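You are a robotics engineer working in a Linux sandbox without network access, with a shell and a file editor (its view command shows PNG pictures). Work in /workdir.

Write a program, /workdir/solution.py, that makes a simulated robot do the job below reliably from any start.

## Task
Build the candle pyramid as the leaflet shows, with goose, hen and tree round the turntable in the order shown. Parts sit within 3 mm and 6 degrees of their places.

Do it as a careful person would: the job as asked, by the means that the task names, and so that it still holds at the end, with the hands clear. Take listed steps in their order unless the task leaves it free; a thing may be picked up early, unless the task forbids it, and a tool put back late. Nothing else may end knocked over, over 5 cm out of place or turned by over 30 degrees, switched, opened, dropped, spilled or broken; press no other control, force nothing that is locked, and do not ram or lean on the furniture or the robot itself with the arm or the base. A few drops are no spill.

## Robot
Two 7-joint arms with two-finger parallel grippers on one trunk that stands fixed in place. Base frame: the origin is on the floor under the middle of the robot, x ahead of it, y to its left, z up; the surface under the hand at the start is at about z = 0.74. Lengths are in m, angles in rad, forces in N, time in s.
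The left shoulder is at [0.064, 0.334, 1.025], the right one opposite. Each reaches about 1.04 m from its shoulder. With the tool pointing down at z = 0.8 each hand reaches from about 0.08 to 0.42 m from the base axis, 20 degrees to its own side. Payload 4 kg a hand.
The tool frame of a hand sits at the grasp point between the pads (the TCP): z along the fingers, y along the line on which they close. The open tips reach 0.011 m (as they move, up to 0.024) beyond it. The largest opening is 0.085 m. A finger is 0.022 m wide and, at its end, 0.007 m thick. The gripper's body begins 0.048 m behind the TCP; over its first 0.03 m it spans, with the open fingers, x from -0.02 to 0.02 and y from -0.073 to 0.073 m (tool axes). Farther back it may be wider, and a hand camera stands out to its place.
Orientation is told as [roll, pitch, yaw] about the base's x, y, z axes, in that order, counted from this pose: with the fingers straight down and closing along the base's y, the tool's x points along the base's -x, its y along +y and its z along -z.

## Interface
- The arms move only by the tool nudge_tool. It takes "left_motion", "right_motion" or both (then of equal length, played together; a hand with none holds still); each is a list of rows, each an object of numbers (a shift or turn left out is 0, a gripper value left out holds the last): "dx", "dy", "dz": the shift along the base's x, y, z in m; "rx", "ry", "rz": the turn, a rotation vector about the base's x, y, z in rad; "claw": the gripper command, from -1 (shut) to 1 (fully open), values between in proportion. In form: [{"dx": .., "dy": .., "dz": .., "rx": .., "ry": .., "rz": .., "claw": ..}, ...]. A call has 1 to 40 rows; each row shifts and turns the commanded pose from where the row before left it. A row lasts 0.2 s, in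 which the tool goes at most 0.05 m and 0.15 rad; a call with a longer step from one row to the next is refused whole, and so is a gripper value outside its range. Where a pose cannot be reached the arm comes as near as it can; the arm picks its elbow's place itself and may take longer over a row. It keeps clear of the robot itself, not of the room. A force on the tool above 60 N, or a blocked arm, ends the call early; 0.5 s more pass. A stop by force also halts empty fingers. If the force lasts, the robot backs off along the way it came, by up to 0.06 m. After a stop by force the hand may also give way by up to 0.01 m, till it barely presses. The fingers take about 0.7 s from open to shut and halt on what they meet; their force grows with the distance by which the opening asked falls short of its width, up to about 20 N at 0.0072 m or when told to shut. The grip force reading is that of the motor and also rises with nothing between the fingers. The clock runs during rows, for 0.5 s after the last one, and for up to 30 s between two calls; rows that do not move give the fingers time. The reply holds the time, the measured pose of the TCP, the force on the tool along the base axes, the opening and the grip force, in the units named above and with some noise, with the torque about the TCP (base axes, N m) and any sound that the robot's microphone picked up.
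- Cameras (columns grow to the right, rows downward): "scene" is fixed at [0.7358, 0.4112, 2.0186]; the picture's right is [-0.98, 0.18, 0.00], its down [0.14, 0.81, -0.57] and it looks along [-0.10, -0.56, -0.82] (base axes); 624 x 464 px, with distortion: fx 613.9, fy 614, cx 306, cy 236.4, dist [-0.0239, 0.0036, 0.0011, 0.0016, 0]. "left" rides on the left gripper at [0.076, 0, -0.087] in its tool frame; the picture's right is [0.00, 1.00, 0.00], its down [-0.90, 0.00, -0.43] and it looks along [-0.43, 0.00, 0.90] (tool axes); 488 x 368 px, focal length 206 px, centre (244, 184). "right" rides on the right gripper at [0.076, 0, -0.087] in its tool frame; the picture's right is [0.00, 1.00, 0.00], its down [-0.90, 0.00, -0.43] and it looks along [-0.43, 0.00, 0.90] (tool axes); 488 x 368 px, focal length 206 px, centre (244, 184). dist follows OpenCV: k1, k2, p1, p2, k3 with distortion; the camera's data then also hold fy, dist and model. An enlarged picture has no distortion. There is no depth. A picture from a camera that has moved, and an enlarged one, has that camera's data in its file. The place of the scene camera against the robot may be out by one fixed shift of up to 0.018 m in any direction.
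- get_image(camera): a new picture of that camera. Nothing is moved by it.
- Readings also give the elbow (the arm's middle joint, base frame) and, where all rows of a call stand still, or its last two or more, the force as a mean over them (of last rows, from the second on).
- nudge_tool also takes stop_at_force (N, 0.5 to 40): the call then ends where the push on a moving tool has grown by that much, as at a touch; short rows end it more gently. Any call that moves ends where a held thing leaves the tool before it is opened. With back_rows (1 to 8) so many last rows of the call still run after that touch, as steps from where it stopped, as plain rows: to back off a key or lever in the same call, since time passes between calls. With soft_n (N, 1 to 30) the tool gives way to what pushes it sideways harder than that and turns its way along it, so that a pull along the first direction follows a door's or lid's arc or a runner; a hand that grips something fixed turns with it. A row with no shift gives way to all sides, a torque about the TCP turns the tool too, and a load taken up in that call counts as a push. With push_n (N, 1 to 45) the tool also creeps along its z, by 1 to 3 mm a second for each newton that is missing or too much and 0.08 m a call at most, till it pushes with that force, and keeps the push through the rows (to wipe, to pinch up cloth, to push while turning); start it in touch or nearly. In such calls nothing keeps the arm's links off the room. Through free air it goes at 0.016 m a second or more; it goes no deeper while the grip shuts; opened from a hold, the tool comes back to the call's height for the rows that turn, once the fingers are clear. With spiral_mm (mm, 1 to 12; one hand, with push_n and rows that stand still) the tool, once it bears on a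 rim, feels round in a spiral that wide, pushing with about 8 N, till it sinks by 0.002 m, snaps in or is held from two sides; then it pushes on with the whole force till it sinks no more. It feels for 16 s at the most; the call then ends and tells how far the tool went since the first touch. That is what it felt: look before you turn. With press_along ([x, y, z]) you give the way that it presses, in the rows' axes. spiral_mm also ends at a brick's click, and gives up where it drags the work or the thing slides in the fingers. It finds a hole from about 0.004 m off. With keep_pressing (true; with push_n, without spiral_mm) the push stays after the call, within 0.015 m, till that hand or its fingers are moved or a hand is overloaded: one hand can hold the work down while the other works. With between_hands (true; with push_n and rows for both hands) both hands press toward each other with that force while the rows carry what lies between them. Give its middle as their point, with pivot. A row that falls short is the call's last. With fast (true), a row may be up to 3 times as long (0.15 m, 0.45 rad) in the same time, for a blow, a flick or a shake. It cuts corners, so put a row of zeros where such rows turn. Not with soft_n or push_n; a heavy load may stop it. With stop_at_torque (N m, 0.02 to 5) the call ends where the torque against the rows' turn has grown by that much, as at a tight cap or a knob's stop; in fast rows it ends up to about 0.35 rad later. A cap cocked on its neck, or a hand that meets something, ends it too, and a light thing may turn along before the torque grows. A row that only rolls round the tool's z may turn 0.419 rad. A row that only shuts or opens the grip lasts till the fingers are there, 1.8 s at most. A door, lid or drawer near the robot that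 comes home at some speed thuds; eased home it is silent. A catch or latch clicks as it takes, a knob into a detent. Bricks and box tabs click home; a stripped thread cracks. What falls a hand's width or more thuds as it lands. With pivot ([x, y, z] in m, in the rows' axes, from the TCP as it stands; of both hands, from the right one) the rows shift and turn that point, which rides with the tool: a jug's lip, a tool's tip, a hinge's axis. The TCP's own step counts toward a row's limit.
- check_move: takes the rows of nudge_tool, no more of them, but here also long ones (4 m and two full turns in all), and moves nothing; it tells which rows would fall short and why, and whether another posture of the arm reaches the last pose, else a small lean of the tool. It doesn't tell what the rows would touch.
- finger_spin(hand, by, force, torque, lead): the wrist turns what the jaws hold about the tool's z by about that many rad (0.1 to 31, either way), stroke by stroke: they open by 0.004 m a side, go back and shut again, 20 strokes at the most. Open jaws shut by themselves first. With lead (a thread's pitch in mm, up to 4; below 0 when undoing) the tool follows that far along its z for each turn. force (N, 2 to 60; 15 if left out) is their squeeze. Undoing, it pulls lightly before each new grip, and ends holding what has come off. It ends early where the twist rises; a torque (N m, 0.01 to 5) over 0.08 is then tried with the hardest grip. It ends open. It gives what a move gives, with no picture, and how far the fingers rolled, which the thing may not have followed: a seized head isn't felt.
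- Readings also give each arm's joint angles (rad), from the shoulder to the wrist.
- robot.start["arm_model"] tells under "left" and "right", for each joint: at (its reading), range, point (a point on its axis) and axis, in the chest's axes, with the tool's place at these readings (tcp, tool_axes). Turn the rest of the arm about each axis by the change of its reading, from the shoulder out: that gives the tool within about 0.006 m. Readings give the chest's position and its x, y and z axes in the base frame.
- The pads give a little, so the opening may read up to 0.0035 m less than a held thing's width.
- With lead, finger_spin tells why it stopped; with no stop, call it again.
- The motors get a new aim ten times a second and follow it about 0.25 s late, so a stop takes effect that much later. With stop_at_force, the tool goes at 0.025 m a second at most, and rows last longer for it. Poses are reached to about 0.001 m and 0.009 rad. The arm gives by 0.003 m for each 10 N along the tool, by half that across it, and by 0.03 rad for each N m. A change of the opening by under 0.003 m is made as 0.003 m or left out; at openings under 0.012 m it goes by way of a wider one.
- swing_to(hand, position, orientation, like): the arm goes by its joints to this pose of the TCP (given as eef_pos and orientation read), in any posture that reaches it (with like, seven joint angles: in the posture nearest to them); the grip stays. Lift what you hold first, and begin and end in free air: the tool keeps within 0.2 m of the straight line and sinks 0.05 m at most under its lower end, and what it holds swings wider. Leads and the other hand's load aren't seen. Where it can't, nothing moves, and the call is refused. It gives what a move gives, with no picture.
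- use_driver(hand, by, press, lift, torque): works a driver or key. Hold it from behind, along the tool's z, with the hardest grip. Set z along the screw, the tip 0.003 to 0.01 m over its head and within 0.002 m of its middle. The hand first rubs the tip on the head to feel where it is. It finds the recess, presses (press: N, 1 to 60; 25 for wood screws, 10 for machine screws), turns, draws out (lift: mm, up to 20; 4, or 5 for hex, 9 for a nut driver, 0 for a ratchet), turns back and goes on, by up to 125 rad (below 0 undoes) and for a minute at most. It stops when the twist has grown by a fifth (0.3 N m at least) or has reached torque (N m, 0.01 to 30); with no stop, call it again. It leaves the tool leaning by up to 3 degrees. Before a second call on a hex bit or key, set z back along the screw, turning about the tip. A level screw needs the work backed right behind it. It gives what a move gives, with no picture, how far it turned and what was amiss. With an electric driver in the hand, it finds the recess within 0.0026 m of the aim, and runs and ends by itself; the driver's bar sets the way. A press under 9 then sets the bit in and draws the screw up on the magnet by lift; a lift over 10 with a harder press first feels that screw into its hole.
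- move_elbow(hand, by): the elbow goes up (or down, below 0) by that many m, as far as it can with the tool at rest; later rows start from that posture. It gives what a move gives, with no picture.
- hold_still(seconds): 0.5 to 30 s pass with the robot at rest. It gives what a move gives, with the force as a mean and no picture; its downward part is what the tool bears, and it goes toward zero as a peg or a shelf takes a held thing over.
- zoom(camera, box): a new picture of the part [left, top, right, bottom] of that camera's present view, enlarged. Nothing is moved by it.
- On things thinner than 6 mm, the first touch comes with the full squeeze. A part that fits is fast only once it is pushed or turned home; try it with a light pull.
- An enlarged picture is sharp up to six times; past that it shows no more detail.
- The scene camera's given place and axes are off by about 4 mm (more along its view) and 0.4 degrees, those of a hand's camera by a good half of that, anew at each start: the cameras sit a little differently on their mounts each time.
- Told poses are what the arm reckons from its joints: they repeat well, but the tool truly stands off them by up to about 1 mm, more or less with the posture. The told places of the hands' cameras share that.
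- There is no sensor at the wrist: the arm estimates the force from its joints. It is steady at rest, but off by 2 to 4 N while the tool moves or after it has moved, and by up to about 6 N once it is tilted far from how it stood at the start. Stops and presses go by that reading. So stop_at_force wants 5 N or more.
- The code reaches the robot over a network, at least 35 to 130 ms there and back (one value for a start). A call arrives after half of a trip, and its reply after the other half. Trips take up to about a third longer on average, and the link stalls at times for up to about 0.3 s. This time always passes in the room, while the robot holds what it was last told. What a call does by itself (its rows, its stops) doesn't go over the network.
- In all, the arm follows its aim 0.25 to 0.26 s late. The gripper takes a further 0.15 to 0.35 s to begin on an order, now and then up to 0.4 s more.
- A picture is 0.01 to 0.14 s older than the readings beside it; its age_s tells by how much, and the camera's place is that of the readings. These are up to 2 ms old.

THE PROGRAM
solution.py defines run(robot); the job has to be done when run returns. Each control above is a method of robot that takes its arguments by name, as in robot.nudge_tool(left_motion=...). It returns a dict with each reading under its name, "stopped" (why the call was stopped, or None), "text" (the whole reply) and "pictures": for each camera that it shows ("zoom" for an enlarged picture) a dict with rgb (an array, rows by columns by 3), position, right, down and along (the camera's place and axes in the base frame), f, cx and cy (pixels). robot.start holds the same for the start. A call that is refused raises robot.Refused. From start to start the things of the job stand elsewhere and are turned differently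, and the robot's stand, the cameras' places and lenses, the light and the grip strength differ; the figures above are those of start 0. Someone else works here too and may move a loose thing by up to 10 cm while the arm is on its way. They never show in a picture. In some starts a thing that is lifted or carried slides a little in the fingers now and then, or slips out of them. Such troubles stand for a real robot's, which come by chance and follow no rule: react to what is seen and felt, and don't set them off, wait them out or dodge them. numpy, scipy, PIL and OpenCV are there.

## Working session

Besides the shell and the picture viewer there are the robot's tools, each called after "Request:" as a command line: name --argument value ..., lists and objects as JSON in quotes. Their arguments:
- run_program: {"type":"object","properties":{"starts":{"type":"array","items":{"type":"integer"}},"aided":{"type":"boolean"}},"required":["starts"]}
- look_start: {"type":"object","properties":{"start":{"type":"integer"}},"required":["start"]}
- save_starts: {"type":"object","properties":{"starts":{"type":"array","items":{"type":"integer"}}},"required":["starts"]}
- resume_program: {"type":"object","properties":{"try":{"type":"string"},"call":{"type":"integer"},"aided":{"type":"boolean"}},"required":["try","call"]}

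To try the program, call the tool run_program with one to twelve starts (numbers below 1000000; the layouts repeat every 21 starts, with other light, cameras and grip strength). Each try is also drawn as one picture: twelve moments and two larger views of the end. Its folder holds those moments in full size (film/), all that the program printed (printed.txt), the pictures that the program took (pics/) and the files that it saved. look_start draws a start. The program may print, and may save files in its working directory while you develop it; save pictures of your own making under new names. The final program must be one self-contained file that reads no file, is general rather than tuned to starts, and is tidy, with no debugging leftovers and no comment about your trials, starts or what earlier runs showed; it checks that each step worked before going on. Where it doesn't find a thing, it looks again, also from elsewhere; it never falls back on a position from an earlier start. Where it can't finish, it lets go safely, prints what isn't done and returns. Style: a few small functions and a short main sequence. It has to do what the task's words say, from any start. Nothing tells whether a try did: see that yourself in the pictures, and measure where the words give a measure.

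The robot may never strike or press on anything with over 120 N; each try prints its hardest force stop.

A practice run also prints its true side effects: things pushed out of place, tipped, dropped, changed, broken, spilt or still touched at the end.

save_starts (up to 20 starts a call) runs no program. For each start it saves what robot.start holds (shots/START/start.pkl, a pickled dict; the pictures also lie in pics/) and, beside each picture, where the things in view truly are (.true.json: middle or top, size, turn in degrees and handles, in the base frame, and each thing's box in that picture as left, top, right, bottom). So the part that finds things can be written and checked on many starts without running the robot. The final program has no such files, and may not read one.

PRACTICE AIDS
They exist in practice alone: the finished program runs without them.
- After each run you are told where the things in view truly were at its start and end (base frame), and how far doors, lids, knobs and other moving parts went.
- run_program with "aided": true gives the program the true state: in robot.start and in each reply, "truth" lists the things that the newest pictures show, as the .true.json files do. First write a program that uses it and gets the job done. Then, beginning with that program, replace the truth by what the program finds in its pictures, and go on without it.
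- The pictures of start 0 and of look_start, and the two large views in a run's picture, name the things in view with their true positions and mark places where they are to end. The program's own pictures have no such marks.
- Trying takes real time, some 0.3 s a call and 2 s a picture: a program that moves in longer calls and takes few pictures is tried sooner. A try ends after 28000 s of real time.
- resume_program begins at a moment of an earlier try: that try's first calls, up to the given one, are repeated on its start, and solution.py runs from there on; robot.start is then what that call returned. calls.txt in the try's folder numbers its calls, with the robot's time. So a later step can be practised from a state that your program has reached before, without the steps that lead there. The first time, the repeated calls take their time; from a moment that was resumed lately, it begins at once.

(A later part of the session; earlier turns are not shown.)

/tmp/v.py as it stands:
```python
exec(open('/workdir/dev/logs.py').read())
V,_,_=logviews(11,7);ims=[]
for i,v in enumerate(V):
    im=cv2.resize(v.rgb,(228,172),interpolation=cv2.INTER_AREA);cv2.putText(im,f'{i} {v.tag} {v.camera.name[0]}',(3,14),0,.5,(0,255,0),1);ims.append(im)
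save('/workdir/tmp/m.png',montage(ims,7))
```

Request:
run_program --starts '[44,11,16]' --aided true

```text
start 44: the program ran to its end; ended at 1061 s after 762 calls; force stops 0; side effects: none; picture: runs/016_start44/film.png
truly, at the start (base frame, m): pyramid base middle [0.702, 0.131, 0.764], turned -90.0 degrees; turned column middle [0.67, 0.4, 0.82], turned -90.0 degrees; pyramid candle middle [0.61, 0.4, 0.791], turned -90.0 degrees; turned column middle [0.67, 0.345, 0.82], turned -90.0 degrees; pyramid candle middle [0.61, 0.345, 0.791], turned -90.0 degrees; turned column middle [0.67, 0.29, 0.82], turned -90.0 degrees; pyramid candle middle [0.61, 0.29, 0.791], turned -90.0 degrees; pyramid turntable middle [0.525, 0.542, 0.82], turned -133.0 degrees; wooden goose middle [0.548, 0.101, 0.765], turned 132.0 degrees; wooden hen middle [0.533, 0.043, 0.759], turned 38.0 degrees; wooden apple tree middle [0.607, -0.311, 0.765], turned 72.0 degrees; pyramid yoke middle [0.818, 0.456, 0.751], turned -125.0 degrees; vane hub middle [0.601, -0.408, 0.767], turned 79.0 degrees; pyramid vane middle [0.752, -0.059, 0.772], turned 0.0 degrees; pyramid vane middle [0.752, -0.114, 0.772], turned 0.0 degrees; pyramid vane middle [0.888, -0.09, 0.751], turned -101.0 degrees
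truly, at the end (base frame, m): pyramid base middle [0.702, 0.131, 0.764], turned -90.0 degrees; turned column middle [0.776, 0.131, 0.837], turned 179.0 degrees; pyramid candle middle [0.748, 0.212, 0.809], turned -88.0 degrees; turned column middle [0.665, 0.195, 0.837], turned -128.0 degrees; pyramid candle middle [0.749, 0.05, 0.809], turned -45.0 degrees; turned column middle [0.665, 0.067, 0.837], turned -48.0 degrees; pyramid candle middle [0.608, 0.131, 0.809], turned -116.0 degrees; pyramid turntable middle [0.701, 0.131, 0.853], turned -165.0 degrees; wooden goose middle [0.695, 0.165, 0.818], turned -163.0 degrees; wooden hen middle [0.676, 0.109, 0.812], turned -45.0 degrees; wooden apple tree middle [0.733, 0.122, 0.818], turned 91.0 degrees; pyramid yoke middle [0.72, 0.131, 0.895], turned -90.0 degrees; vane hub middle [0.702, 0.131, 0.946], turned 152.0 degrees; pyramid vane middle [0.763, 0.17, 0.944], turned 32.0 degrees; pyramid vane middle [0.766, 0.098, 0.944], turned -28.0 degrees; pyramid vane middle [0.639, 0.095, 0.945], turned -151.0 degrees
Setback: the hub slipped out of the right hand.
undone []

start 11: the program ran to its end; ended at 1677 s after 1086 calls; force stops 0; side effects: pyr vane is still touched; picture: runs/016_start11/film.png
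truly, at the start (base frame, m): pyramid base middle [0.651, -0.438, 0.764], turned -135.0 degrees; turned column middle [0.795, -0.175, 0.82], turned -121.0 degrees; pyramid candle middle [0.744, -0.144, 0.791], turned -121.0 degrees; turned column middle [0.767, -0.223, 0.82], turned -121.0 degrees; pyramid candle middle [0.715, -0.192, 0.791], turned -121.0 degrees; turned column middle [0.738, -0.27, 0.82], turned -121.0 degrees; pyramid candle middle [0.687, -0.239, 0.791], turned -121.0 degrees; pyramid turntable middle [0.96, 0.02, 0.819], turned -146.0 degrees; wooden goose middle [0.501, -0.35, 0.765], turned -13.0 degrees; wooden hen middle [0.571, -0.285, 0.759], turned 146.0 degrees; wooden apple tree middle [0.322, -0.663, 0.765], turned -97.0 degrees; pyramid yoke middle [0.982, -0.473, 0.746], turned 116.0 degrees; vane hub middle [0.333, -0.549, 0.767], turned -153.0 degrees; pyramid vane middle [0.393, -0.427, 0.751], turned 8.0 degrees; pyramid vane middle [0.455, -0.6, 0.759], turned -60.0 degrees; pyramid vane middle [0.308, -0.849, 0.751], turned -60.0 degrees
truly, at the end (base frame, m): pyramid base middle [0.651, -0.438, 0.764], turned -135.0 degrees; turned column middle [0.703, -0.491, 0.837], turned -46.0 degrees; pyramid candle middle [0.742, -0.415, 0.809], turned 5.0 degrees; turned column middle [0.579, -0.458, 0.837], turned -166.0 degrees; pyramid candle middle [0.584, -0.372, 0.809], turned -134.0 degrees; turned column middle [0.67, -0.366, 0.837], turned -144.0 degrees; pyramid candle middle [0.627, -0.529, 0.809], turned -144.0 degrees; pyramid turntable middle [0.651, -0.438, 0.853], turned 168.0 degrees; wooden goose middle [0.675, -0.462, 0.818], turned 48.0 degrees; wooden hen middle [0.66, -0.406, 0.812], turned 168.0 degrees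; pyramid yoke middle [0.664, -0.451, 0.895], turned -135.0 degrees; vane hub middle [0.649, -0.439, 0.946], turned -12.0 degrees; pyramid vane middle [0.705, -0.374, 0.974], turned 46.0 degrees; pyramid vane middle [0.671, -0.508, 0.945], turned -72.0 degrees; pyramid vane middle [0.308, -0.849, 0.751], turned -60.0 degrees; pyramid vane middle [0.579, -0.424, 0.939], turned 168.0 degrees
Setback: no way was found for the right arm.
Setback: the hen is not seen where it should be.
Setback: the turntable is not seen where it should be.
Setback: the turntable is not seen where it should be.
Setback: no way was found to bring a hen to its place.
Setback: the vane would not go in.
cut short; undone ['vane']

start 16: the program ran to its end; ended at 1396 s after 904 calls; force stops 0; side effects: none; picture: runs/016_start16/film.png
truly, at the start (base frame, m): pyramid base middle [0.473, 0.721, 0.764], turned -133.0 degrees; turned column middle [0.245, 0.712, 0.82], turned -53.0 degrees; pyramid candle middle [0.197, 0.676, 0.791], turned -53.0 degrees; turned column middle [0.278, 0.668, 0.82], turned -53.0 degrees; pyramid candle middle [0.23, 0.632, 0.791], turned -53.0 degrees; turned column middle [0.311, 0.624, 0.82], turned -53.0 degrees; pyramid candle middle [0.263, 0.588, 0.791], turned -53.0 degrees; pyramid turntable middle [0.049, 0.837, 0.819], turned -18.0 degrees; wooden goose middle [0.435, 0.488, 0.765], turned 69.0 degrees; wooden hen middle [0.651, 0.236, 0.759], turned 132.0 degrees; wooden apple tree middle [0.394, 0.52, 0.765], turned -152.0 degrees; pyramid yoke middle [0.326, 0.917, 0.751], turned 54.0 degrees; vane hub middle [0.705, 0.184, 0.767], turned -95.0 degrees; pyramid vane middle [0.692, 0.612, 0.751], turned -100.0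 degrees; pyramid vane middle [0.633, 0.506, 0.772], turned 54.0 degrees; pyramid vane middle [0.651, 0.365, 0.751], turned 106.0 degrees
truly, at the end (base frame, m): pyramid base middle [0.473, 0.721, 0.764], turned -133.0 degrees; turned column middle [0.402, 0.7, 0.837], turned -52.0 degrees; pyramid candle middle [0.405, 0.785, 0.809], turned -89.0 degrees; turned column middle [0.49, 0.793, 0.837], turned -29.0 degrees; pyramid candle middle [0.564, 0.748, 0.809], turned -13.0 degrees; turned column middle [0.527, 0.67, 0.837], turned 67.0 degrees; pyramid candle middle [0.452, 0.63, 0.809], turned -102.0 degrees; pyramid turntable middle [0.473, 0.721, 0.853], turned -58.0 degrees; wooden goose middle [0.502, 0.704, 0.818], turned 60.0 degrees; wooden hen middle [0.473, 0.756, 0.812], turned -177.0 degrees; wooden apple tree middle [0.445, 0.704, 0.818], turned -66.0 degrees; pyramid yoke middle [0.455, 0.717, 0.895], turned 107.0 degrees; vane hub middle [0.474, 0.722, 0.946], turned -103.0 degrees; pyramid vane middle [0.692, 0.612, 0.751], turned -100.0 degrees; pyramid vane middle [0.526, 0.673, 0.944], turned -43.0 degrees; pyramid vane middle [0.405, 0.701, 0.948], turned -163.0 degrees
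Setback: the hub is not seen where it should be.
Setback: the left hand did not get its hold on the vane.
Setback: the left hand did not get its hold on the vane.
Setback: no way was found to bring a column to its place.
Setback: no way was found to bring a column to its place.
Setback: no way was found to bring a column to its place.
cut short; undone ['column', 'vane']
```

```bash
cd /workdir; cat tmp/dry.txt; cat dev/n.py; grep -n "trouble" runs/016_start11/notes.txt runs/016_start16/notes.txt runs/016_start44/notes.txt
```

```text
0 cpu 104 sim 703 hemmed [] 13s vane:handr(4.6) vane:spinr(6.6,55d) vane:handr(4.6) vane:spinr(6.6,66d) vane:handr(4.5)
1 cpu 127 sim 685 hemmed ['vane'] 3s ->[0.6 0.5] hen:spinr(2.4,72d) vane:putl(0.2,0s+15) vane:putl(0.3,0s+29) vane:spinr(1.8,94d) vane:spinr(6.6,88d) vane:handr(4.6)
3 cpu 339 sim 748 hemmed [] 3s hen:putl(0.7,0s+36) tree:spinr(1.4,71d,10s+6) cand:putl(0.1,0s+27) cand:putr(0.2,0s+57) vane:putl(0.3,0s+39) vane:pickr(5.5,w2,12s+2) vane:handr(4.4) vane:handr(4.5) vane:picka(102.3,w10) vane:spinr(5.0,-13d) vane:handr(4.2) vane:putl(0.4,0s+12)
4 cpu 139 sim 684 hemmed [] 5s hen:picka(100.5) hen:set_-(0.0) hen:spinr(4.2,-66d) hen:pickr(3.2) cand:putr(0.1,0s+17) vane:handl(4.4,0s+17) vane:handr(4.6) vane:putl(0.4,0s+8) vane:handr(5.1) vane:spinr(6.9,73d) vane:handr(4.5)
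6 cpu 97 sim 633 hemmed [] 5s vane:handr(4.5) vane:putl(0.2,0s+10) vane:handr(4.6)
7 cpu 98 sim 672 hemmed [] 4s vane:handl(4.5,0s+11) vane:handr(4.6) vane:spinl(7.5,-150d) vane:handl(5.1)
8 cpu 197 sim 743 hemmed [] 3s hen:spinl(2.3,-53d) cand:putr(0.1,0s+41) cand:putl(0.3,0s+12) hub:putl(0.1,0s+10) vane:spinr(1.6,-69d) vane:handr(4.1) vane:handr(4.6,0s+39)
9 cpu 91 sim 681 hemmed [] 4s turn:putr(0.1,0s+8) vane:spinr(6.6,31d) vane:handr(4.5) vane:spinr(6.7,65d) vane:handr(4.5)
10 cpu 226 sim 750 hemmed [] 5s goos:pickr(1.0,4s+5) colu:putr(0.1,0s+47) colu:pickr(0.4,1s+13) cand:putr(0.1,0s+20) hub:putl(0.1,0s+14) vane:handr(4.1) vane:handl(4.1) vane:handl(4.6) vane:picka(103.6,w10) vane:spinr(5.9,-93d) vane:handr(4.8,0s+26)
11 cpu 127 sim 755 hemmed ['yoke'] 4s **no way was found for the right arm** yoke:picka(101.4) yoke:set_-(0.0) vane:handr(4.5) vane:spinr(6.7,68d) vane:handr(4.2) vane:spinr(8.0,69d) vane:pickr(7.1,w2) vane:handr(4.6)
12 cpu 117 sim 691 hemmed [] 4s vane:handr(4.6) vane:handr(4.4) vane:handr(4.9) vane:putl(0.3,0s+17) vane:spinr(7.3,-87d) vane:handr(4.7) vane:putl(0.3,0s+9)
13 cpu 129 sim 715 hemmed [] 4s colu:putr(0.1,0s+17) cand:putl(0.1,0s+9) vane:putl(0.2,0s+17) vane:spinr(1.4,-11d) vane:spinr(1.8,-90d) vane:handr(4.1) vane:handr(4.6)
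14 cpu 62 sim 553 hemmed ['vane'] 4s **cannot fetch** goos:picka(100.4) goos:set_-(0.0) vane:handl(4.7) vane:handl(4.9) **vane FAIL no plan 1s**
15 cpu 176 sim 747 hemmed [] 4s hen:spinl(2.4,88d,8s+1) hen:putl(0.5,0s+16) colu:putl(0.0,0s+9) cand:putr(0.1,0s+13) vane:handr(4.2) vane:handr(4.5,0s+12) vane:spinr(7.2,-68d) vane:picka(102.4,w10) vane:handr(5.6) vane:putl(0.1,0s+17) vane:picka(103.5,w10) vane:handr(5.0) vane:putl(0.4,0s+28)
16 cpu 57 sim 609 hemmed [] 4s vane:handl(4.9) vane:spinl(7.2,-51d) vane:handl(5.1) vane:picka(103.5,w10) **vane FAIL no way was found to spin the hub 1s**
17 cpu 81 sim 601 hemmed [] 4s vane:spinr(1.6,-66d) vane:handl(4.5) vane:handr(4.5)
18 cpu 114 sim 662 hemmed [] 5s tree:pickl(0.9,5s+32) vane:handr(4.1) vane:handr(4.4) vane:handl(4.6) vane:pickr(7.7,w2) vane:handr(5.1)
Traceback (most recent call last):
  File "/workdir/dev/f1.py", line 16, in <module>
    rig=fake_rig(s);out=[];T0=time.time();plans=[]
  File "<string>", line 6, in fake_rig
  File "<string>", line 4, in world
FileNotFoundError: [Errno 2] No such file or directory: '/workdir/tmp/world19.pkl'
"""compact notes: python3 dev/n.py run start [from_call [to_call]] ; with a range the full lines"""
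import sys,glob,re
d=glob.glob(f'/workdir/runs/{int(sys.argv[1]):03d}_start{sys.argv[2]}')[0]
L=[l.split(' ',3) for l in open(d+'/notes.txt')]
if len(sys.argv)>3:
    a=int(sys.argv[3]);b=int(sys.argv[4]) if len(sys.argv)>4 else 1e9
    for n,t,c,x in L:
        if a<=int(n)<=b and not x.startswith(('riders','error')): print(n,x.rstrip()[:140])
    sys.exit()
out=[];line='';last=None
for i,(n,t,c,x) in enumerate(L):
    w=x.split();k=w[0]
    if k=='plan' and w[3]=='any' and i+1<len(L) and L[i+1][0]==n: continue
    if k=='plan':
        if w[1]!=last or 'placed' in line or len(line)>170:
            out.append(line);line=f'{n} {t} {c} {w[1]}:';last=w[1]
        line+=f' P{w[3][0]}{float(w[2]):.1f}'+('' if w[3]=='any' else 'x'*(x.split('[')[1].split(']')[0].strip().count(' ')>0))+(f'@{float(w[-1]):.0f}' if float(w[-1]) else '')
    elif k=='locate':
        m=float(re.search(r'\((.*?)\)',x)[1]);v=[float(z) for z in re.search(r'\[(.*?)\]',x)[1].replace('|','').split()]
        s=sum(z*z for z in v[:3])**.5
        line+=f' {m*10:.0f}'+(f'(!{s:.0f})' if s>3 else '') if m>.45 else f' LOW{m:.2f}(!{s:.0f})'
    elif k=='closed': line+=' grip'+('' if w[1]=='None' else 'STOP')
    elif k=='down': line+=' down'+('STOP' if w[1]=='True' else '')
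    elif k=='refused': line+=' r'
    elif k=='spun': line+=f' spun{float(w[2]):.0f}'
    elif k=='error':
        if i+1==len(L) or L[i+1][3].split()[0] in('plan','review','doubted','riders','end') and L[i+1][3].split()[0]!='riders': line+=' '+x[x.index('['):].strip()
    elif k in('trouble','review','surveyed','end','doubted','base','calib') or k=='found' and (i>60 or float(re.search(r'\((.*?)\)',x)[1])<.6):
        out.append(line);line='';last=None;out.append(f'{n} {t} {c} {x.strip()[:130]}')
out.append(line);print('\n'.join(l for l in out if l))
runs/016_start11/notes.txt:76:127 t=304 c=262 trouble no way was found for the right arm
runs/016_start11/notes.txt:134:226 t=504 c=301 trouble the hen is not seen where it should be
runs/016_start11/notes.txt:213:321 t=626 c=321 trouble the turntable is not seen where it should be
runs/016_start11/notes.txt:249:408 t=758 c=347 trouble the turntable is not seen where it should be
runs/016_start11/notes.txt:279:464 t=862 c=385 trouble no way was found to bring a hen to its place
runs/016_start11/notes.txt:686:1086 t=1677 c=517 trouble the vane would not go in
runs/016_start16/notes.txt:342:528 t=692 c=234 trouble the hub is not seen where it should be
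runs/016_start16/notes.txt:401:599 t=809 c=282 trouble the left hand did not get its hold on the vane
runs/016_start16/notes.txt:453:691 t=942 c=304 trouble the left hand did not get its hold on the vane
runs/016_start16/notes.txt:532:770 t=1103 c=365 trouble no way was found to bring a column to its place
runs/016_start16/notes.txt:604:837 t=1246 c=412 trouble no way was found to bring a column to its place
runs/016_start16/notes.txt:675:904 t=1384 c=453 trouble no way was found to bring a column to its place
runs/016_start44/notes.txt:272:437 t=572 c=228 trouble the hub slipped out of the right hand
```

View /workdir/runs/016_start11/film.png

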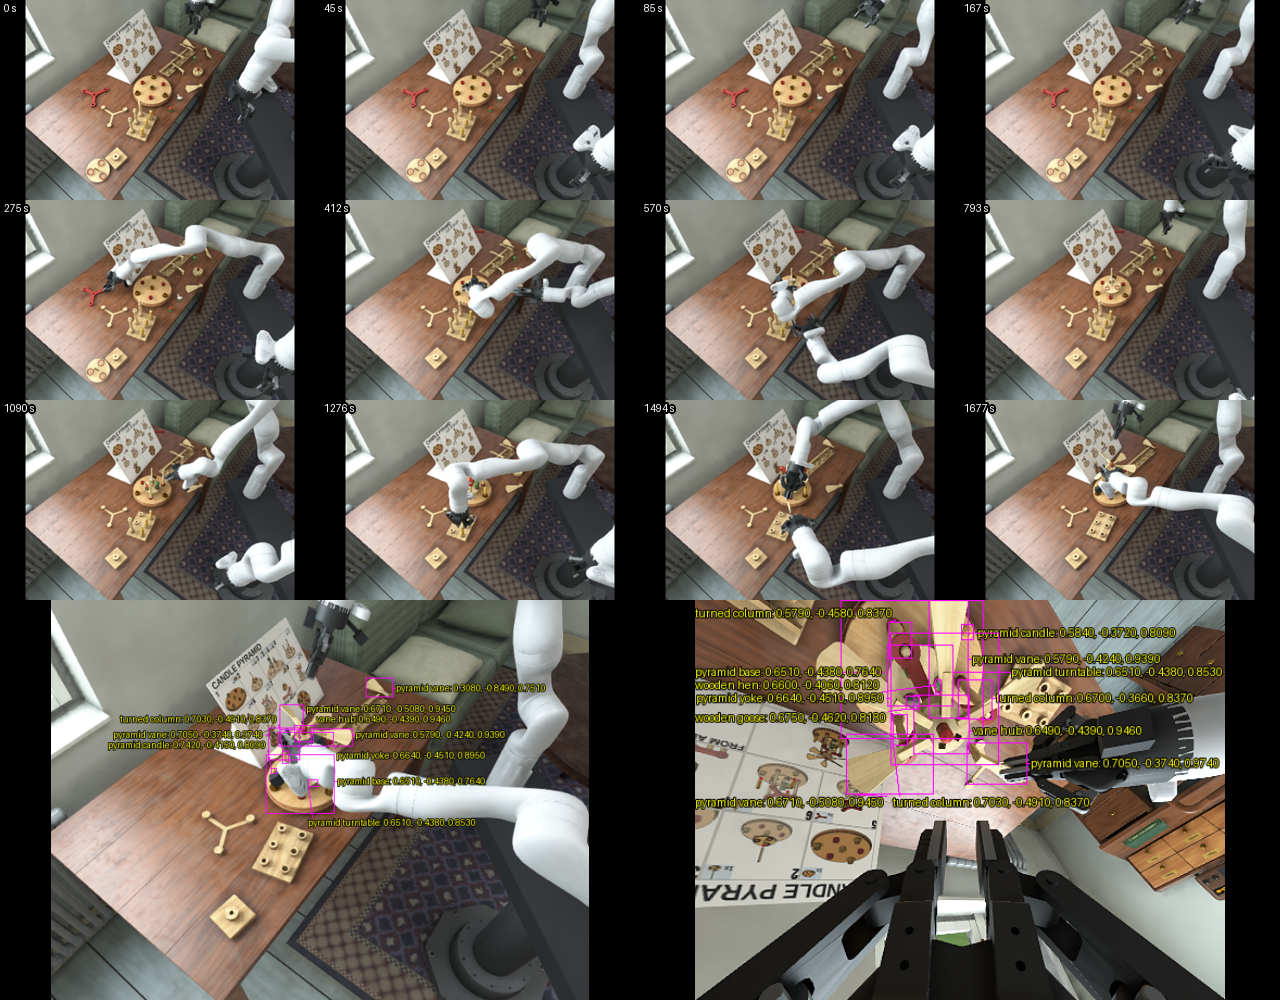

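```bash
cd /workdir; python3 dev/n.py 16 11; cat dev/v.py
```

```text
20 t=27 c=9 base base(0.80) v4,6,8,10 [ 0.6529 -0.4398  0.7384]
 r r
78 t=99 c=34 found rack(0.56) 0.2832
78 t=99 c=46 calib base(0.77) stand(0.76) rack(0.69) [1.9 -0.8 -0.8 | 0.0 -0.4 0.2] [-0.9 -0.3 -4.6 | 0.0 -0.1 -0.1] [8.4 -1.8 0.3 | 0.1 -0.1 -
78 t=99 c=122 found vane(0.32) 0.09007
78 t=99 c=132 found vane(0.49) 0.04399
89 t=147 c=146 found vane(0.39) 0.08887
89 t=147 c=155 found vane(0.46) 0.07111
 r
104 t=194 c=169 found vane(0.38) 0.09183
104 t=194 c=179 found vane(0.49) 0.049
116 t=235 c=194 surveyed []
116 t=235 c=204 yoke: Pa101.7 r 8 grip
127 t=304 c=262 trouble no way was found for the right arm
139 t=343 c=265 review v67,68,69,70,71,72,73,74,75 []
144 t=356 c=271 turntable: Pr0.3 8 grip Pr0.1 r 7(!5) [1.1 0.3 30.3 | -0.2 0.1 0.0] Pr0.0 7 7 down 7 7 [-0.4 -0.1 0.1 | -0.0 -0.1 -0.0]
177 t=412 c=288 goose: Pr1.6 r 8 grip Pr0.3 7 7 down 6 6 [-0.5 0.0 0.3 | -0.1 -0.1 1.3]
209 t=461 c=298 hen: Pr1.5 r 8 grip Pr0.5 LOW0.32(!1)
226 t=504 c=301 trouble the hen is not seen where it should be
 r r r r
244 t=524 c=303 review v106,107,108,109,110,111,112,113,114 []
244 t=524 c=303 hen: Pr0.7 r r r r r LOW0.40(!2) LOW0.45(!18) LOW0.44(!1) 5 down 5(!14) LOW0.41(!1) LOW0.44(!2) LOW0.44(!1) down 5 5(!3) [1.1 0.4 2.5 | -0.9 4.4 -15.5] Pr2.4 5 spun-14 5 grip
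292 t=580 c=313 hen: Pr0.4 6(!6) [5.0 -0.3 26.8 | 0.4 -4.8 15.0] Pr10.1x r r 8(!10) Pr0.8 r r 7 7 downSTOP 7
321 t=626 c=321 trouble the turntable is not seen where it should be
 r r r
338 t=647 c=323 review v145,146,147,148,149,150,151,152,153 []
343 t=657 c=324 hen: Pr4.0 8 grip Pr5.4@11 grip Pr5.1 8 grip Pr0.6 r r 6 6 5 6 downSTOP 6
408 t=758 c=347 trouble the turntable is not seen where it should be
422 t=777 c=349 doubted goose(0.58) (np.float64(0.4881889763779528), np.float64(0.41732283464566927)) goose(0.45) [0.8 -0.0 -0.2 | -0.2 1.1 1.1]
422 t=777 c=349 review v175,176,177,178,179,180,181,182,183 [goose]
 r
430 t=793 c=353 found goose(0.23) 0.008918
430 t=793 c=357 found goose(0.44) 0.04889
438 t=810 c=360 found goose(0.23) -0.006016
438 t=810 c=363 found goose(0.25) -0.0294
441 t=817 c=366 found goose(0.23) 0.04932
441 t=817 c=369 found goose(0.18) 0.1163
449 t=838 c=378 goose: Pr1.2 7(!3) Pr1.1 r 7 spun8 7 [0.2 0.3 0.2 | 0.3 0.2 2.3]
460 t=850 c=384 hen: Pr6.5 LOW0.40(!22)
464 t=862 c=385 trouble no way was found to bring a hen to its place
476 t=868 c=386 doubted hen(0.40) (np.float64(0.532258064516129), np.float64(0.4032258064516129)) hen(0.40) [0.6 -0.9 0.9 | -0.9 -0.6 -1.9]
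476 t=868 c=386 review v203,204,205,206,207,208,209,210,211,212 [hen]
489 t=891 c=392 found hen(0.73) 0.3272
489 t=891 c=394 hen: Pr7.9x r 7 grip Pr5.3x r 7 grip Pl0.7 7 7 6 down 6 7 [-1.6 0.1 -0.1 | -0.3 0.7 -1.4]
533 t=962 c=403 tree: Pr0.3 9 grip Pr0.2 r r 7 8 9 down 7 9 [0.1 -1.1 -0.0 | -0.1 -0.1 -0.0]
570 t=1002 c=411 column: Pr0.2 7 grip Pr0.0 6 6 down 6 6 [0.2 0.2 -0.3 | -0.3 -0.2 -0.0] Pr0.1 7 grip Pr0.1 r r r r 7(!3) 7 down 7 6 [1.4 0.3 -1.4 | 0.1 -0.3 0.0] Pr0.3 r 7 grip
649 t=1103 c=425 column: Pr0.2 r r r 6 6 down 6 7 [0.0 -0.0 -0.5 | -0.1 0.1 0.0]
673 t=1133 c=431 yoke: Pr2.6 8(!9) Pr2.7 9 grip Pr0.3 r r 7 6 down 7 7 [0.5 0.3 0.0 | -0.0 0.1 0.1]
710 t=1190 c=439 candle: Pr0.1 8 grip Pr0.1 r 7 7 down 7 8 [0.4 0.5 -0.2 | 0.2 0.2 -0.0] Pl0.2 8 grip Pl0.0 9 9 down 8 8 [0.0 0.5 0.1 | 0.1 -0.1 -0.0] Pr0.5 8 grip Pr0.3 r 8 8 down 9 8 [-0.3 -0.5 -0.2 | -0.0 0.1 0.0]
802 t=1310 c=455 hub: Pr0.3 9 grip Pr0.1 8 9 down 9 9 [0.1 0.3 -0.4 | 0.0 0.1 -0.0]
829 t=1348 c=463 vane: Pr0.3 8 grip Pr0.1 8 7 8 7 8 8 down 8 8 8 8 [0.6 -0.1 1.0 | -0.4 3.5 -0.3] Pr0.6 9 grip Pr0.4 9 8 9 8 down 9 8 9 7 [0.4 -0.3 0.9 | -0.1 3.4 0.4] Pr0.7 9 grip
898 t=1430 c=475 vane: Pr0.5 8 8 8 8 down 7 8 8 8 [-0.2 0.1 0.7 | -0.5 3.3 0.3] Pr5.9x 9 grip Pr4.8x r r r r 8 grip Pl0.4 r 8 8 8 8 down 8 8 7 7 [0.6 -0.0 1.2 | -0.8 2.7 -1.8]
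973 t=1532 c=494 vane: Pr6.7x@55 grip Pr5.6x r 8 grip Pr4.3x r r r r r r r r r 7 grip Pl0.3 r r 8 7 8 7 downSTOP 8 7 7 7 8 7 downSTOP 8 7 7 7 7 6 8 7 downSTOP 8 7 8 7 7 7 7 7 downSTOP 7 7
1086 t=1677 c=517 trouble the vane would not go in
"""overlay of believed things on the views of a note: python3 dev/v.py run start call[,call] kinds [word]"""
exec(open('/workdir/dev/logs.py').read())
run,start=sys.argv[1:3];V,arms,st=logviews(run,start);N=pickle.load(open(rundir(run,start)+'/notes.pkl','rb'));ims=[]
for call in sys.argv[3].split(','):
    n=[n for n in N if n['line'].split()[0]==call and n['views'] and (len(sys.argv)<6 or sys.argv[5] in n['line'])][-1];print(n['line'])
    last=[m for m in N if m['line'].split()[0]==call][-1]
    W=[Thing(k,T) for k,T in last['things']]
    for i in n['views'][:int(os.environ.get('N',3)) if (os:=__import__('os')) else 3]:
        v=V[i];v.camera.fix=last['fix'][v.camera.name]
        im=draw(v,[t for t in W if t.kind in sys.argv[4].split(',')],488/v.size[0],W,f'{call} {v.camera.name}')
        ims.append(cv2.resize(im,(488,368)))
while len(ims)%3: ims.append(ims[0]*0)
cv2.imwrite('/workdir/tmp/v.png',np.vstack([np.hstack(ims[i:i+3]) for i in range(0,len(ims),3)])[...,::-1])
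```

```bash
cd /workdir; export OPENBLAS_NUM_THREADS=1; python3 dev/n.py 16 11 209 321; python3 dev/v.py 16 11 226,252,321 hen,turntable,goose; python3 dev/n.py 16 11 1000
```

```text
209 locate goose(0.58) v99,100,101 2.5 [-0.1 0.5 0.7 | -0.2 -0.1 0.8]
209 measure goose(0.60) turntable(0.63) v99,100,101 [-0.2 -0.3 0.2 | 0.2 -0.1 -0.5]
209 plan hen 1.527 right [42] [0.0168] 0
212 refused the way bends too much
216 locate hen(0.79) v102,103 1 [0.1 -0.5 -0.8 | 0.2 -0.5 -1.4]
219 closed None 0.0165 0.0168 [-1.1  0.4 -0.1]
220 plan hen 0.5474 right [153] [0.0168] 0
226 locate hen(0.32) v104,105 4 [0.6 -0.7 -0.8 | -2.1 -2.8 0.6]
226 trouble the hen is not seen where it should be
226 refused the way bends too much
229 refused the way bends too much
230 refused swing_to was refused: it found no way there; nothing moved
232 refused swing_to was refused: it found no way there; nothing moved
244 review v106,107,108,109,110,111,112,113,114 []
244 plan hen 0.6804 right [153] [0.0168] 0
244 refused the way bends too much
246 refused the way bends too much
247 refused swing_to was refused: it found no way there; nothing moved
249 refused swing_to was refused: it found no way there; nothing moved
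252 refused swing_to was refused: it found no way there; nothing moved
257 locate hen(0.40) v115,116 4 [-0.8 0.5 -2.2 | 0.2 1.8 -1.3]
257 measure hen(0.41) turntable(0.57) v115,116 [-0.1 -1.0 0.8 | 0.1 0.0 -0.3]
260 locate hen(0.45) v117,118 2.5 [3.8 -3.1 -17.5 | 12.3 -10.1 5.3]
260 measure hen(0.34) turntable(0.57) v117,118 [-0.1 -1.3 0.6 | -0.0 0.0 0.1]
260 aim [-3.5 -3.3 -10.2 | -14.1 -9.1 5.8]
262 locate hen(0.44) v119 2.5 [0.1 0.4 -0.7 | 0.9 -0.6 0.3]
262 measure hen(0.43) turntable(0.59) v119 [-0.4 -0.9 -0.4 | 0.0 0.1 -0.5]
262 aim [0.2 -0.5 7.2 | -1.3 -0.7 0.9]
264 locate hen(0.46) v120 2.5 [-0.0 -0.2 -0.3 | -0.1 -0.1 0.2]
264 measure hen(0.43) turntable(0.60) v120 [-0.2 -0.9 -0.4 | 0.0 0.1 -0.1]
264 aim [-0.1 0.2 6.4 | -0.3 0.1 0.6]
265 down False [0.5 -0.7 -1.6 | -0.3 -0.0 0.1] [-0.1  1.5  1.1]
266 locate hen(0.48) v121 2.5 [1.1 6.8 11.8 | 0.5 -2.0 5.6]
266 measure hen(0.47) turntable(0.63) v121 [-0.3 -0.9 -0.2 | -0.1 0.1 -0.6]
269 locate hen(0.41) v122,123 4 [0.7 0.4 -0.9 | 1.0 0.2 -0.1]
269 measure hen(0.42) turntable(0.56) v122,123 [0.1 -0.9 1.1 | -0.0 0.1 0.9]
269 aim [-0.0 -0.5 4.6 | -0.2 -1.4 -1.3]
272 locate hen(0.44) v124,125 2.5 [0.7 0.5 1.6 | -1.7 0.3 -0.0]
272 measure hen(0.41) turntable(0.64) v124,125 [-0.1 -1.5 0.5 | -0.0 -0.0 0.5]
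272 aim [0.4 -1.2 8.5 | 0.8 1.1 -1.1]
274 locate hen(0.44) v126 2.5 [-0.4 -0.2 0.9 | -0.6 -1.2 0.3]
274 measure hen(0.48) turntable(0.62) v126 [-0.7 -1.2 -0.5 | 0.2 0.1 -0.5]
274 aim [0.0 -0.3 9.5 | -1.1 1.6 0.8]
275 down False [0.4 0.6 -1.5 | 0.1 -0.2 0.2] [ 0.2  0.1 -1. ]
276 locate hen(0.49) v127 2.5 [0.8 0.3 0.8 | 1.0 -1.0 0.7]
276 measure hen(0.47) turntable(0.78) v127 [-1.1 -1.7 -0.7 | 0.1 0.1 0.4]
282 locate hen(0.53) v128,129,130 2.5 [-0.8 1.0 2.9 | -4.1 -1.6 -15.4]
282 measure hen(0.56) turntable(0.60) v128,129,130 [0.3 0.1 1.0 | 0.1 0.0 0.1]
282 plan hen 2.436 right [42] [0.0168] 0
286 locate hen(0.52) v131 2.5 [-0.7 -0.5 -0.7 | 0.3 -0.6 -0.8]
288 spun turntable(0.68) -13.5 1.178
288 locate hen(0.53) v132,133 2.5 [0.1 0.0 -0.0 | 0.2 0.4 -2.3]
288 measure hen(0.52) turntable(0.40) v132,133 [-0.4 -0.8 -0.0 | 0.1 0.2 1.7]
291 closed None 0.0165 0.0168 [0.3 1.5 0.7]
292 plan hen 0.4388 right [153] [0.0168] 0
295 locate hen(0.61) v134,135 2.5 [0.1 6.0 1.2 | 4.7 0.1 16.5]
295 measure hen(0.61) turntable(0.44) v134,135 [0.1 -0.7 0.3 | 0.2 -0.1 1.6]
295 plan hen 10.12 right [153 14 42] [0.0168 0.022  0.0168] 0
297 refused the way bends too much
298 refused swing_to was refused: it found no way there; nothing moved
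305 locate hen(0.82) v136,137,138 1 [7.6 4.7 -4.1 | -10.4 24.2 -7.1]
305 plan hen 0.7854 right [153] [0.0168] 0
307 refused the way bends too much
308 refused swing_to was refused: it found no way there; nothing moved
314 locate hen(0.71) v139,140 1 [0.8 0.6 1.2 | 0.4 -0.2 -0.2]
314 measure hen(0.73) turntable(0.51) v139,140 [-0.0 -0.5 0.2 | 0.1 0.0 3.4]
317 locate hen(0.67) v141,142 1 [-0.1 0.6 0.7 | 0.3 0.1 0.5]
317 measure hen(0.69) turntable(0.49) v141,142 [-0.2 -0.2 0.1 | -0.1 -0.0 0.4]
317 aim [-0.2 -0.3 7.3 | 0.2 -0.3 -0.0]
318 down True [-0.5 -1.3 3.8 | -0.3 0.5 -0.0] [0.3 0.3 2.7]
320 locate hen(0.71) v143,144 1 [-0.3 -0.2 0.3 | 0.3 -0.3 -0.0]
320 measure hen(0.72) turntable(0.25) v143,144 [0.3 0.2 -0.3 | -0.0 0.1 -2.0]
321 trouble the turntable is not seen where it should be
226 t=504 c=301 locate hen(0.32) v104,105 4 [0.6 -0.7 -0.8 | -2.1 -2.8 0.6]
1000 refused swing_to was refused: it found no way there; nothing moved
1001 refused swing_to was refused: it found no way there; nothing moved
1005 refused the way bends too much
1006 refused swing_to was refused: it found no way there; nothing moved
1008 refused swing_to was refused: it found no way there; nothing moved
1010 refused the way bends too much
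1011 refused swing_to was refused: it found no way there; nothing moved
1017 locate vane(0.73) v422,423,424 1 [0.5 1.2 -0.5 | -2.2 0.0 1.0]
1020 closed None 0.0024 0.0025 [ 0.3 -1.2  0.7]
1023 plan vane 0.3007 left [198] [0.0025] 0
1026 refused swing_to was refused: it found no way there; nothing moved
1028 refused the way bends too much
1033 locate hub(0.77) v425,426,427 1 [-0.1 0.0 -1.5 | 2.7 0.0 0.4]
1033 locate vane(0.68) v425,426,427 1 [0.9 0.5 -0.8 | -0.3 -0.4 -0.1]
1033 measure vane(0.68) hub(0.75) v425,426,427 [0.2 0.1 0.0 | 0.0 -0.1 0.0]
1037 locate hub(0.78) v428,429,430 1 [-0.1 -0.3 -0.1 | -0.7 0.1 0.1]
1037 locate vane(0.67) v428,429,430 1 [0.1 -0.1 -0.2 | 0.1 0.3 0.0]
1037 measure vane(0.67) hub(0.73) v428,429,430 [0.0 0.2 -0.2 | 0.0 -0.0 -0.0]
1037 aim [-0.0 -0.3 22.6 | 0.7 -0.4 -0.1]
1038 down True [0.5 -0.9 20.6 | -0.4 0.6 0.1] [ 2.4 -2.   3.7]
1041 locate hub(0.80) v431,432,433 1 [-1.6 -2.1 0.4 | -3.0 5.0 -1.8]
1041 locate vane(0.68) v431,432,433 1 [0.1 -0.5 -0.9 | 0.0 -0.5 0.3]
1041 measure vane(0.69) hub(0.76) v431,432,433 [-0.0 0.1 0.1 | -0.2 0.3 0.1]
1045 locate hub(0.72) v434,435,436 1 [-0.5 1.4 -0.2 | -0.4 -0.3 -0.8]
1045 locate vane(0.67) v434,435,436 1 [0.1 0.6 1.1 | -0.2 0.2 -0.2]
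1045 measure vane(0.66) hub(0.65) v434,435,436 [-0.1 0.1 0.1 | -0.0 0.1 0.2]
1045 aim [-0.2 -1.1 23.6 | 0.3 0.2 0.5]
1049 locate hub(0.78) v437,438,439 1 [0.2 -0.1 0.3 | -0.0 0.2 0.1]
1049 locate vane(0.69) v437,438,439 1 [-0.1 -0.3 0.0 | 0.3 0.6 -0.1]
1049 measure vane(0.58) hub(0.80) v437,438,439 [0.1 -0.0 0.1 | -0.0 -0.0 -0.0]
1049 aim [-0.1 0.1 21.6 | 0.6 -0.5 0.8]
1050 down True [-0.4 -0.0 21.2 | -0.1 0.1 -0.3] [ 1.2 -2.5  3.3]
1053 locate hub(0.76) v440,441,442 1 [-0.6 -0.5 -0.5 | -0.0 0.5 -0.7]
1053 locate vane(0.70) v440,441,442 1 [-0.6 -0.1 0.1 | -1.0 -0.1 -1.1]
1053 measure vane(0.68) hub(0.82) v440,441,442 [0.0 -0.2 0.7 | 0.0 0.2 0.2]
1057 locate hub(0.72) v443,444,445 1 [0.8 2.0 -0.6 | -0.6 0.3 0.1]
1057 locate vane(0.70) v443,444,445 1 [0.0 0.8 0.7 | -0.1 0.3 -0.4]
1057 measure vane(0.69) hub(0.76) v443,444,445 [-0.0 -0.1 0.6 | 0.0 0.1 0.3]
1057 aim [-1.8 -0.5 22.7 | 0.3 -0.3 -0.7]
1061 locate hub(0.72) v446,447,448 1 [0.4 1.3 -0.6 | -0.3 0.4 -0.1]
1061 locate vane(0.65) v446,447,448 1 [-0.1 0.4 -0.2 | 0.3 -0.4 -0.1]
1061 measure vane(0.61) hub(0.75) v446,447,448 [0.1 -0.1 0.3 | -0.0 0.0 0.2]
1061 aim [-1.1 -0.6 21.7 | -0.0 -1.8 1.0]
1065 locate hub(0.78) v449,450,451 1 [-0.1 0.6 0.3 | -0.0 0.1 0.2]
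1065 locate vane(0.67) v449,450,451 1 [-0.8 -0.1 0.4 | -0.9 0.4 -1.2]
1065 measure vane(0.68) hub(0.80) v449,450,451 [0.0 -0.1 0.3 | -0.3 0.4 -0.2]
1065 aim [-2.2 -0.2 21.3 | -0.6 0.4 -1.1]
1066 down True [-1.9 0.9 20.2 | 0.1 0.0 0.4] [ 0.7 -1.7  3.6]
1069 locate hub(0.77) v452,453,454 1 [-0.2 -0.1 -0.2 | 0.6 -0.0 1.1]
1069 locate vane(0.67) v452,453,454 1 [0.8 1.0 1.1 | 0.0 0.5 -0.3]
1069 measure vane(0.68) hub(0.79) v452,453,454 [0.0 -0.0 0.3 | -0.2 0.3 -0.7]
1073 locate hub(0.75) v455,456,457 1 [0.8 0.8 -0.4 | 0.0 -0.0 0.4]
1073 locate vane(0.67) v455,456,457 1 [-0.2 1.0 0.2 | -0.1 -0.0 -0.0]
1073 measure vane(0.69) hub(0.77) v455,456,457 [-0.1 -0.0 0.3 | -0.2 0.3 -0.1]
1073 aim [-1.4 0.4 21.6 | -0.3 -0.4 -0.2]
1077 locate hub(0.73) v458,459,460 1 [0.7 0.8 -0.3 | -0.3 -0.1 0.1]
1077 locate vane(0.66) v458,459,460 1 [0.2 0.7 0.4 | 0.2 -0.1 -0.1]
1077 measure vane(0.65) hub(0.77) v458,459,460 [0.0 -0.1 0.2 | -0.1 0.2 -0.0]
1077 aim [-1.1 0.2 22.7 | 0.2 -0.5 0.1]
1081 locate hub(0.74) v461,462,463 1 [0.8 0.4 -0.6 | -0.2 0.3 -0.2]
1081 locate vane(0.68) v461,462,463 1 [0.6 0.2 0.2 | -0.0 0.0 -0.2]
1081 measure vane(0.60) hub(0.76) v461,462,463 [0.0 -0.1 0.3 | -0.3 0.2 -0.1]
1081 aim [-0.6 0.3 22.7 | -0.1 -1.0 0.6]
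1082 down True [0.9 -1.2 20.5 | 0.1 -0.1 0.0] [ 0.2 -2.1  3.5]
1085 locate hub(0.74) v464,465,466 1 [-0.3 -0.1 -0.2 | 0.0 0.1 -1.1]
1085 locate vane(0.68) v464,465,466 1 [-1.5 0.4 0.6 | -1.2 0.8 -2.1]
1085 measure vane(0.73) hub(0.79) v464,465,466 [0.1 -0.1 0.7 | 0.0 0.1 0.0]
1086 trouble the vane would not go inTraceback (most recent call last):
  File "/workdir/dev/v.py", line 5, in <module>
    n=[n for n in N if n['line'].split()[0]==call and n['views'] and (len(sys.argv)<6 or sys.argv[5] in n['line'])][-1];print(n['line'])
      ~~~~~~~~~~~~~~~~~~~~~~~~~~~~~~~~~~~~~~~~~~~~~~~~~~~~~~~~~~~~~~~~~~~~~~~~~~~~~~~~~~~~~~~~~~~~~~~~~~~~~~~~~~~~~^^^^
IndexError: list index out of range
```

```bash
cd /workdir; export OPENBLAS_NUM_THREADS=1; python3 dev/v.py 16 11 209,226,260,320 hen,turntable,goose; cat dev/logs.py
```

```text
209 t=461 c=295 measure goose(0.60) turntable(0.63) v99,100,101 [-0.2 -0.3 0.2 | 0.2 -0.1 -0.5]
226 t=504 c=301 locate hen(0.32) v104,105 4 [0.6 -0.7 -0.8 | -2.1 -2.8 0.6]
260 t=546 c=306 measure hen(0.34) turntable(0.57) v117,118 [-0.1 -1.3 0.6 | -0.0 0.0 0.1]
320 t=625 c=321 measure hen(0.72) turntable(0.25) v143,144 [0.3 0.2 -0.3 | -0.0 0.1 -2.0]
exec(open('/workdir/dev/lib.py').read())
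def rundir(n,start=None):
    g=sorted(glob.glob('/workdir/runs/*' if n is None else f'/workdir/runs/{int(n):03d}_start{"*" if start is None else start}'));return g[-1]
def readlog(n,start=None): return pickle.load(open(rundir(n,start)+'/log.pkl','rb'))
def logviews(n,start=None):
    st,log=readlog(n,start);arms=[Arm(st,s) for s in('left','right')];cams={a.side:a.camera for a in arms};cams['scene']=Camera('scene',.012,.5*DEG);V=[]
    for i,(name,k,r,tag,dt) in enumerate(log):
        if 'left_eef_pos' in r:
            for a in arms: a.read(r)
        if name=='zoom' and 'pictures' in r:
            v=View(r['pictures']['zoom'],cams[k['camera']],body_of(arms),np.ptp(k['box'])<min(r['pictures']['zoom']['rgb'].shape[1],488)-1 or any(k['box'][:2]));v.tag=tag;v.call=i+1;v.truth=r.get('truth');v.tools={a.side:(a.T,a.q,a.opening) for a in arms};V.append(v)
    return V,arms,st
def draw(view,things,scale=1,others=(),label=None):
    im=cv2.resize(view.rgb,None,fx=scale,fy=scale,interpolation=cv2.INTER_CUBIC if scale>1 else cv2.INTER_AREA)
    for t in things:
        e=contour(t,view,list(things)+list(others),500)
        if not len(e): continue
        px,n,_=edge_normals(view,apply(t.T,e[:,:3]),e[:,3:]@t.T[:3,:3].T)
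        off,st=find_edges(view,px,n,4)
        ok=((abs(off)<1)&(st>0)).any(1)
        for p,o in zip(px,ok): cv2.circle(im,tuple(np.round(((p+.5)*scale-.5)*16).astype(int)),11,(0,255,255) if o else (0,0,255),-1,cv2.LINE_AA,4)
    if label is not None: cv2.putText(im,str(label),(3,14),0,.5,(0,255,0),1)
    return im
def mk(shape,T):
    SHAPES['x']=shape;return Thing('x',T)
def rig_at(n,start,call,V=None):
    """a DevRig with the beliefs of the last note up to this call"""
    st,log=readlog(n,start);N=pickle.load(open(rundir(n,start)+'/notes.pkl','rb'))
    note=[m for m in N if int(m['line'].split()[0])<=call][-1];rig=DevRig(Fake(st));rig.out=sys.stdout
    restore(rig,note)
    r=[r for _,_,r,_,_ in log[:call] if 'left_eef_pos' in r][-1]
    for a in rig.arms: a.read(r);rig.robot.arms[a.side].read(r)
    for v in V or (): v.camera={c.name:c for c in [a.camera for a in rig.arms]+[rig.scene]}[v.camera.name]
    return rig
```

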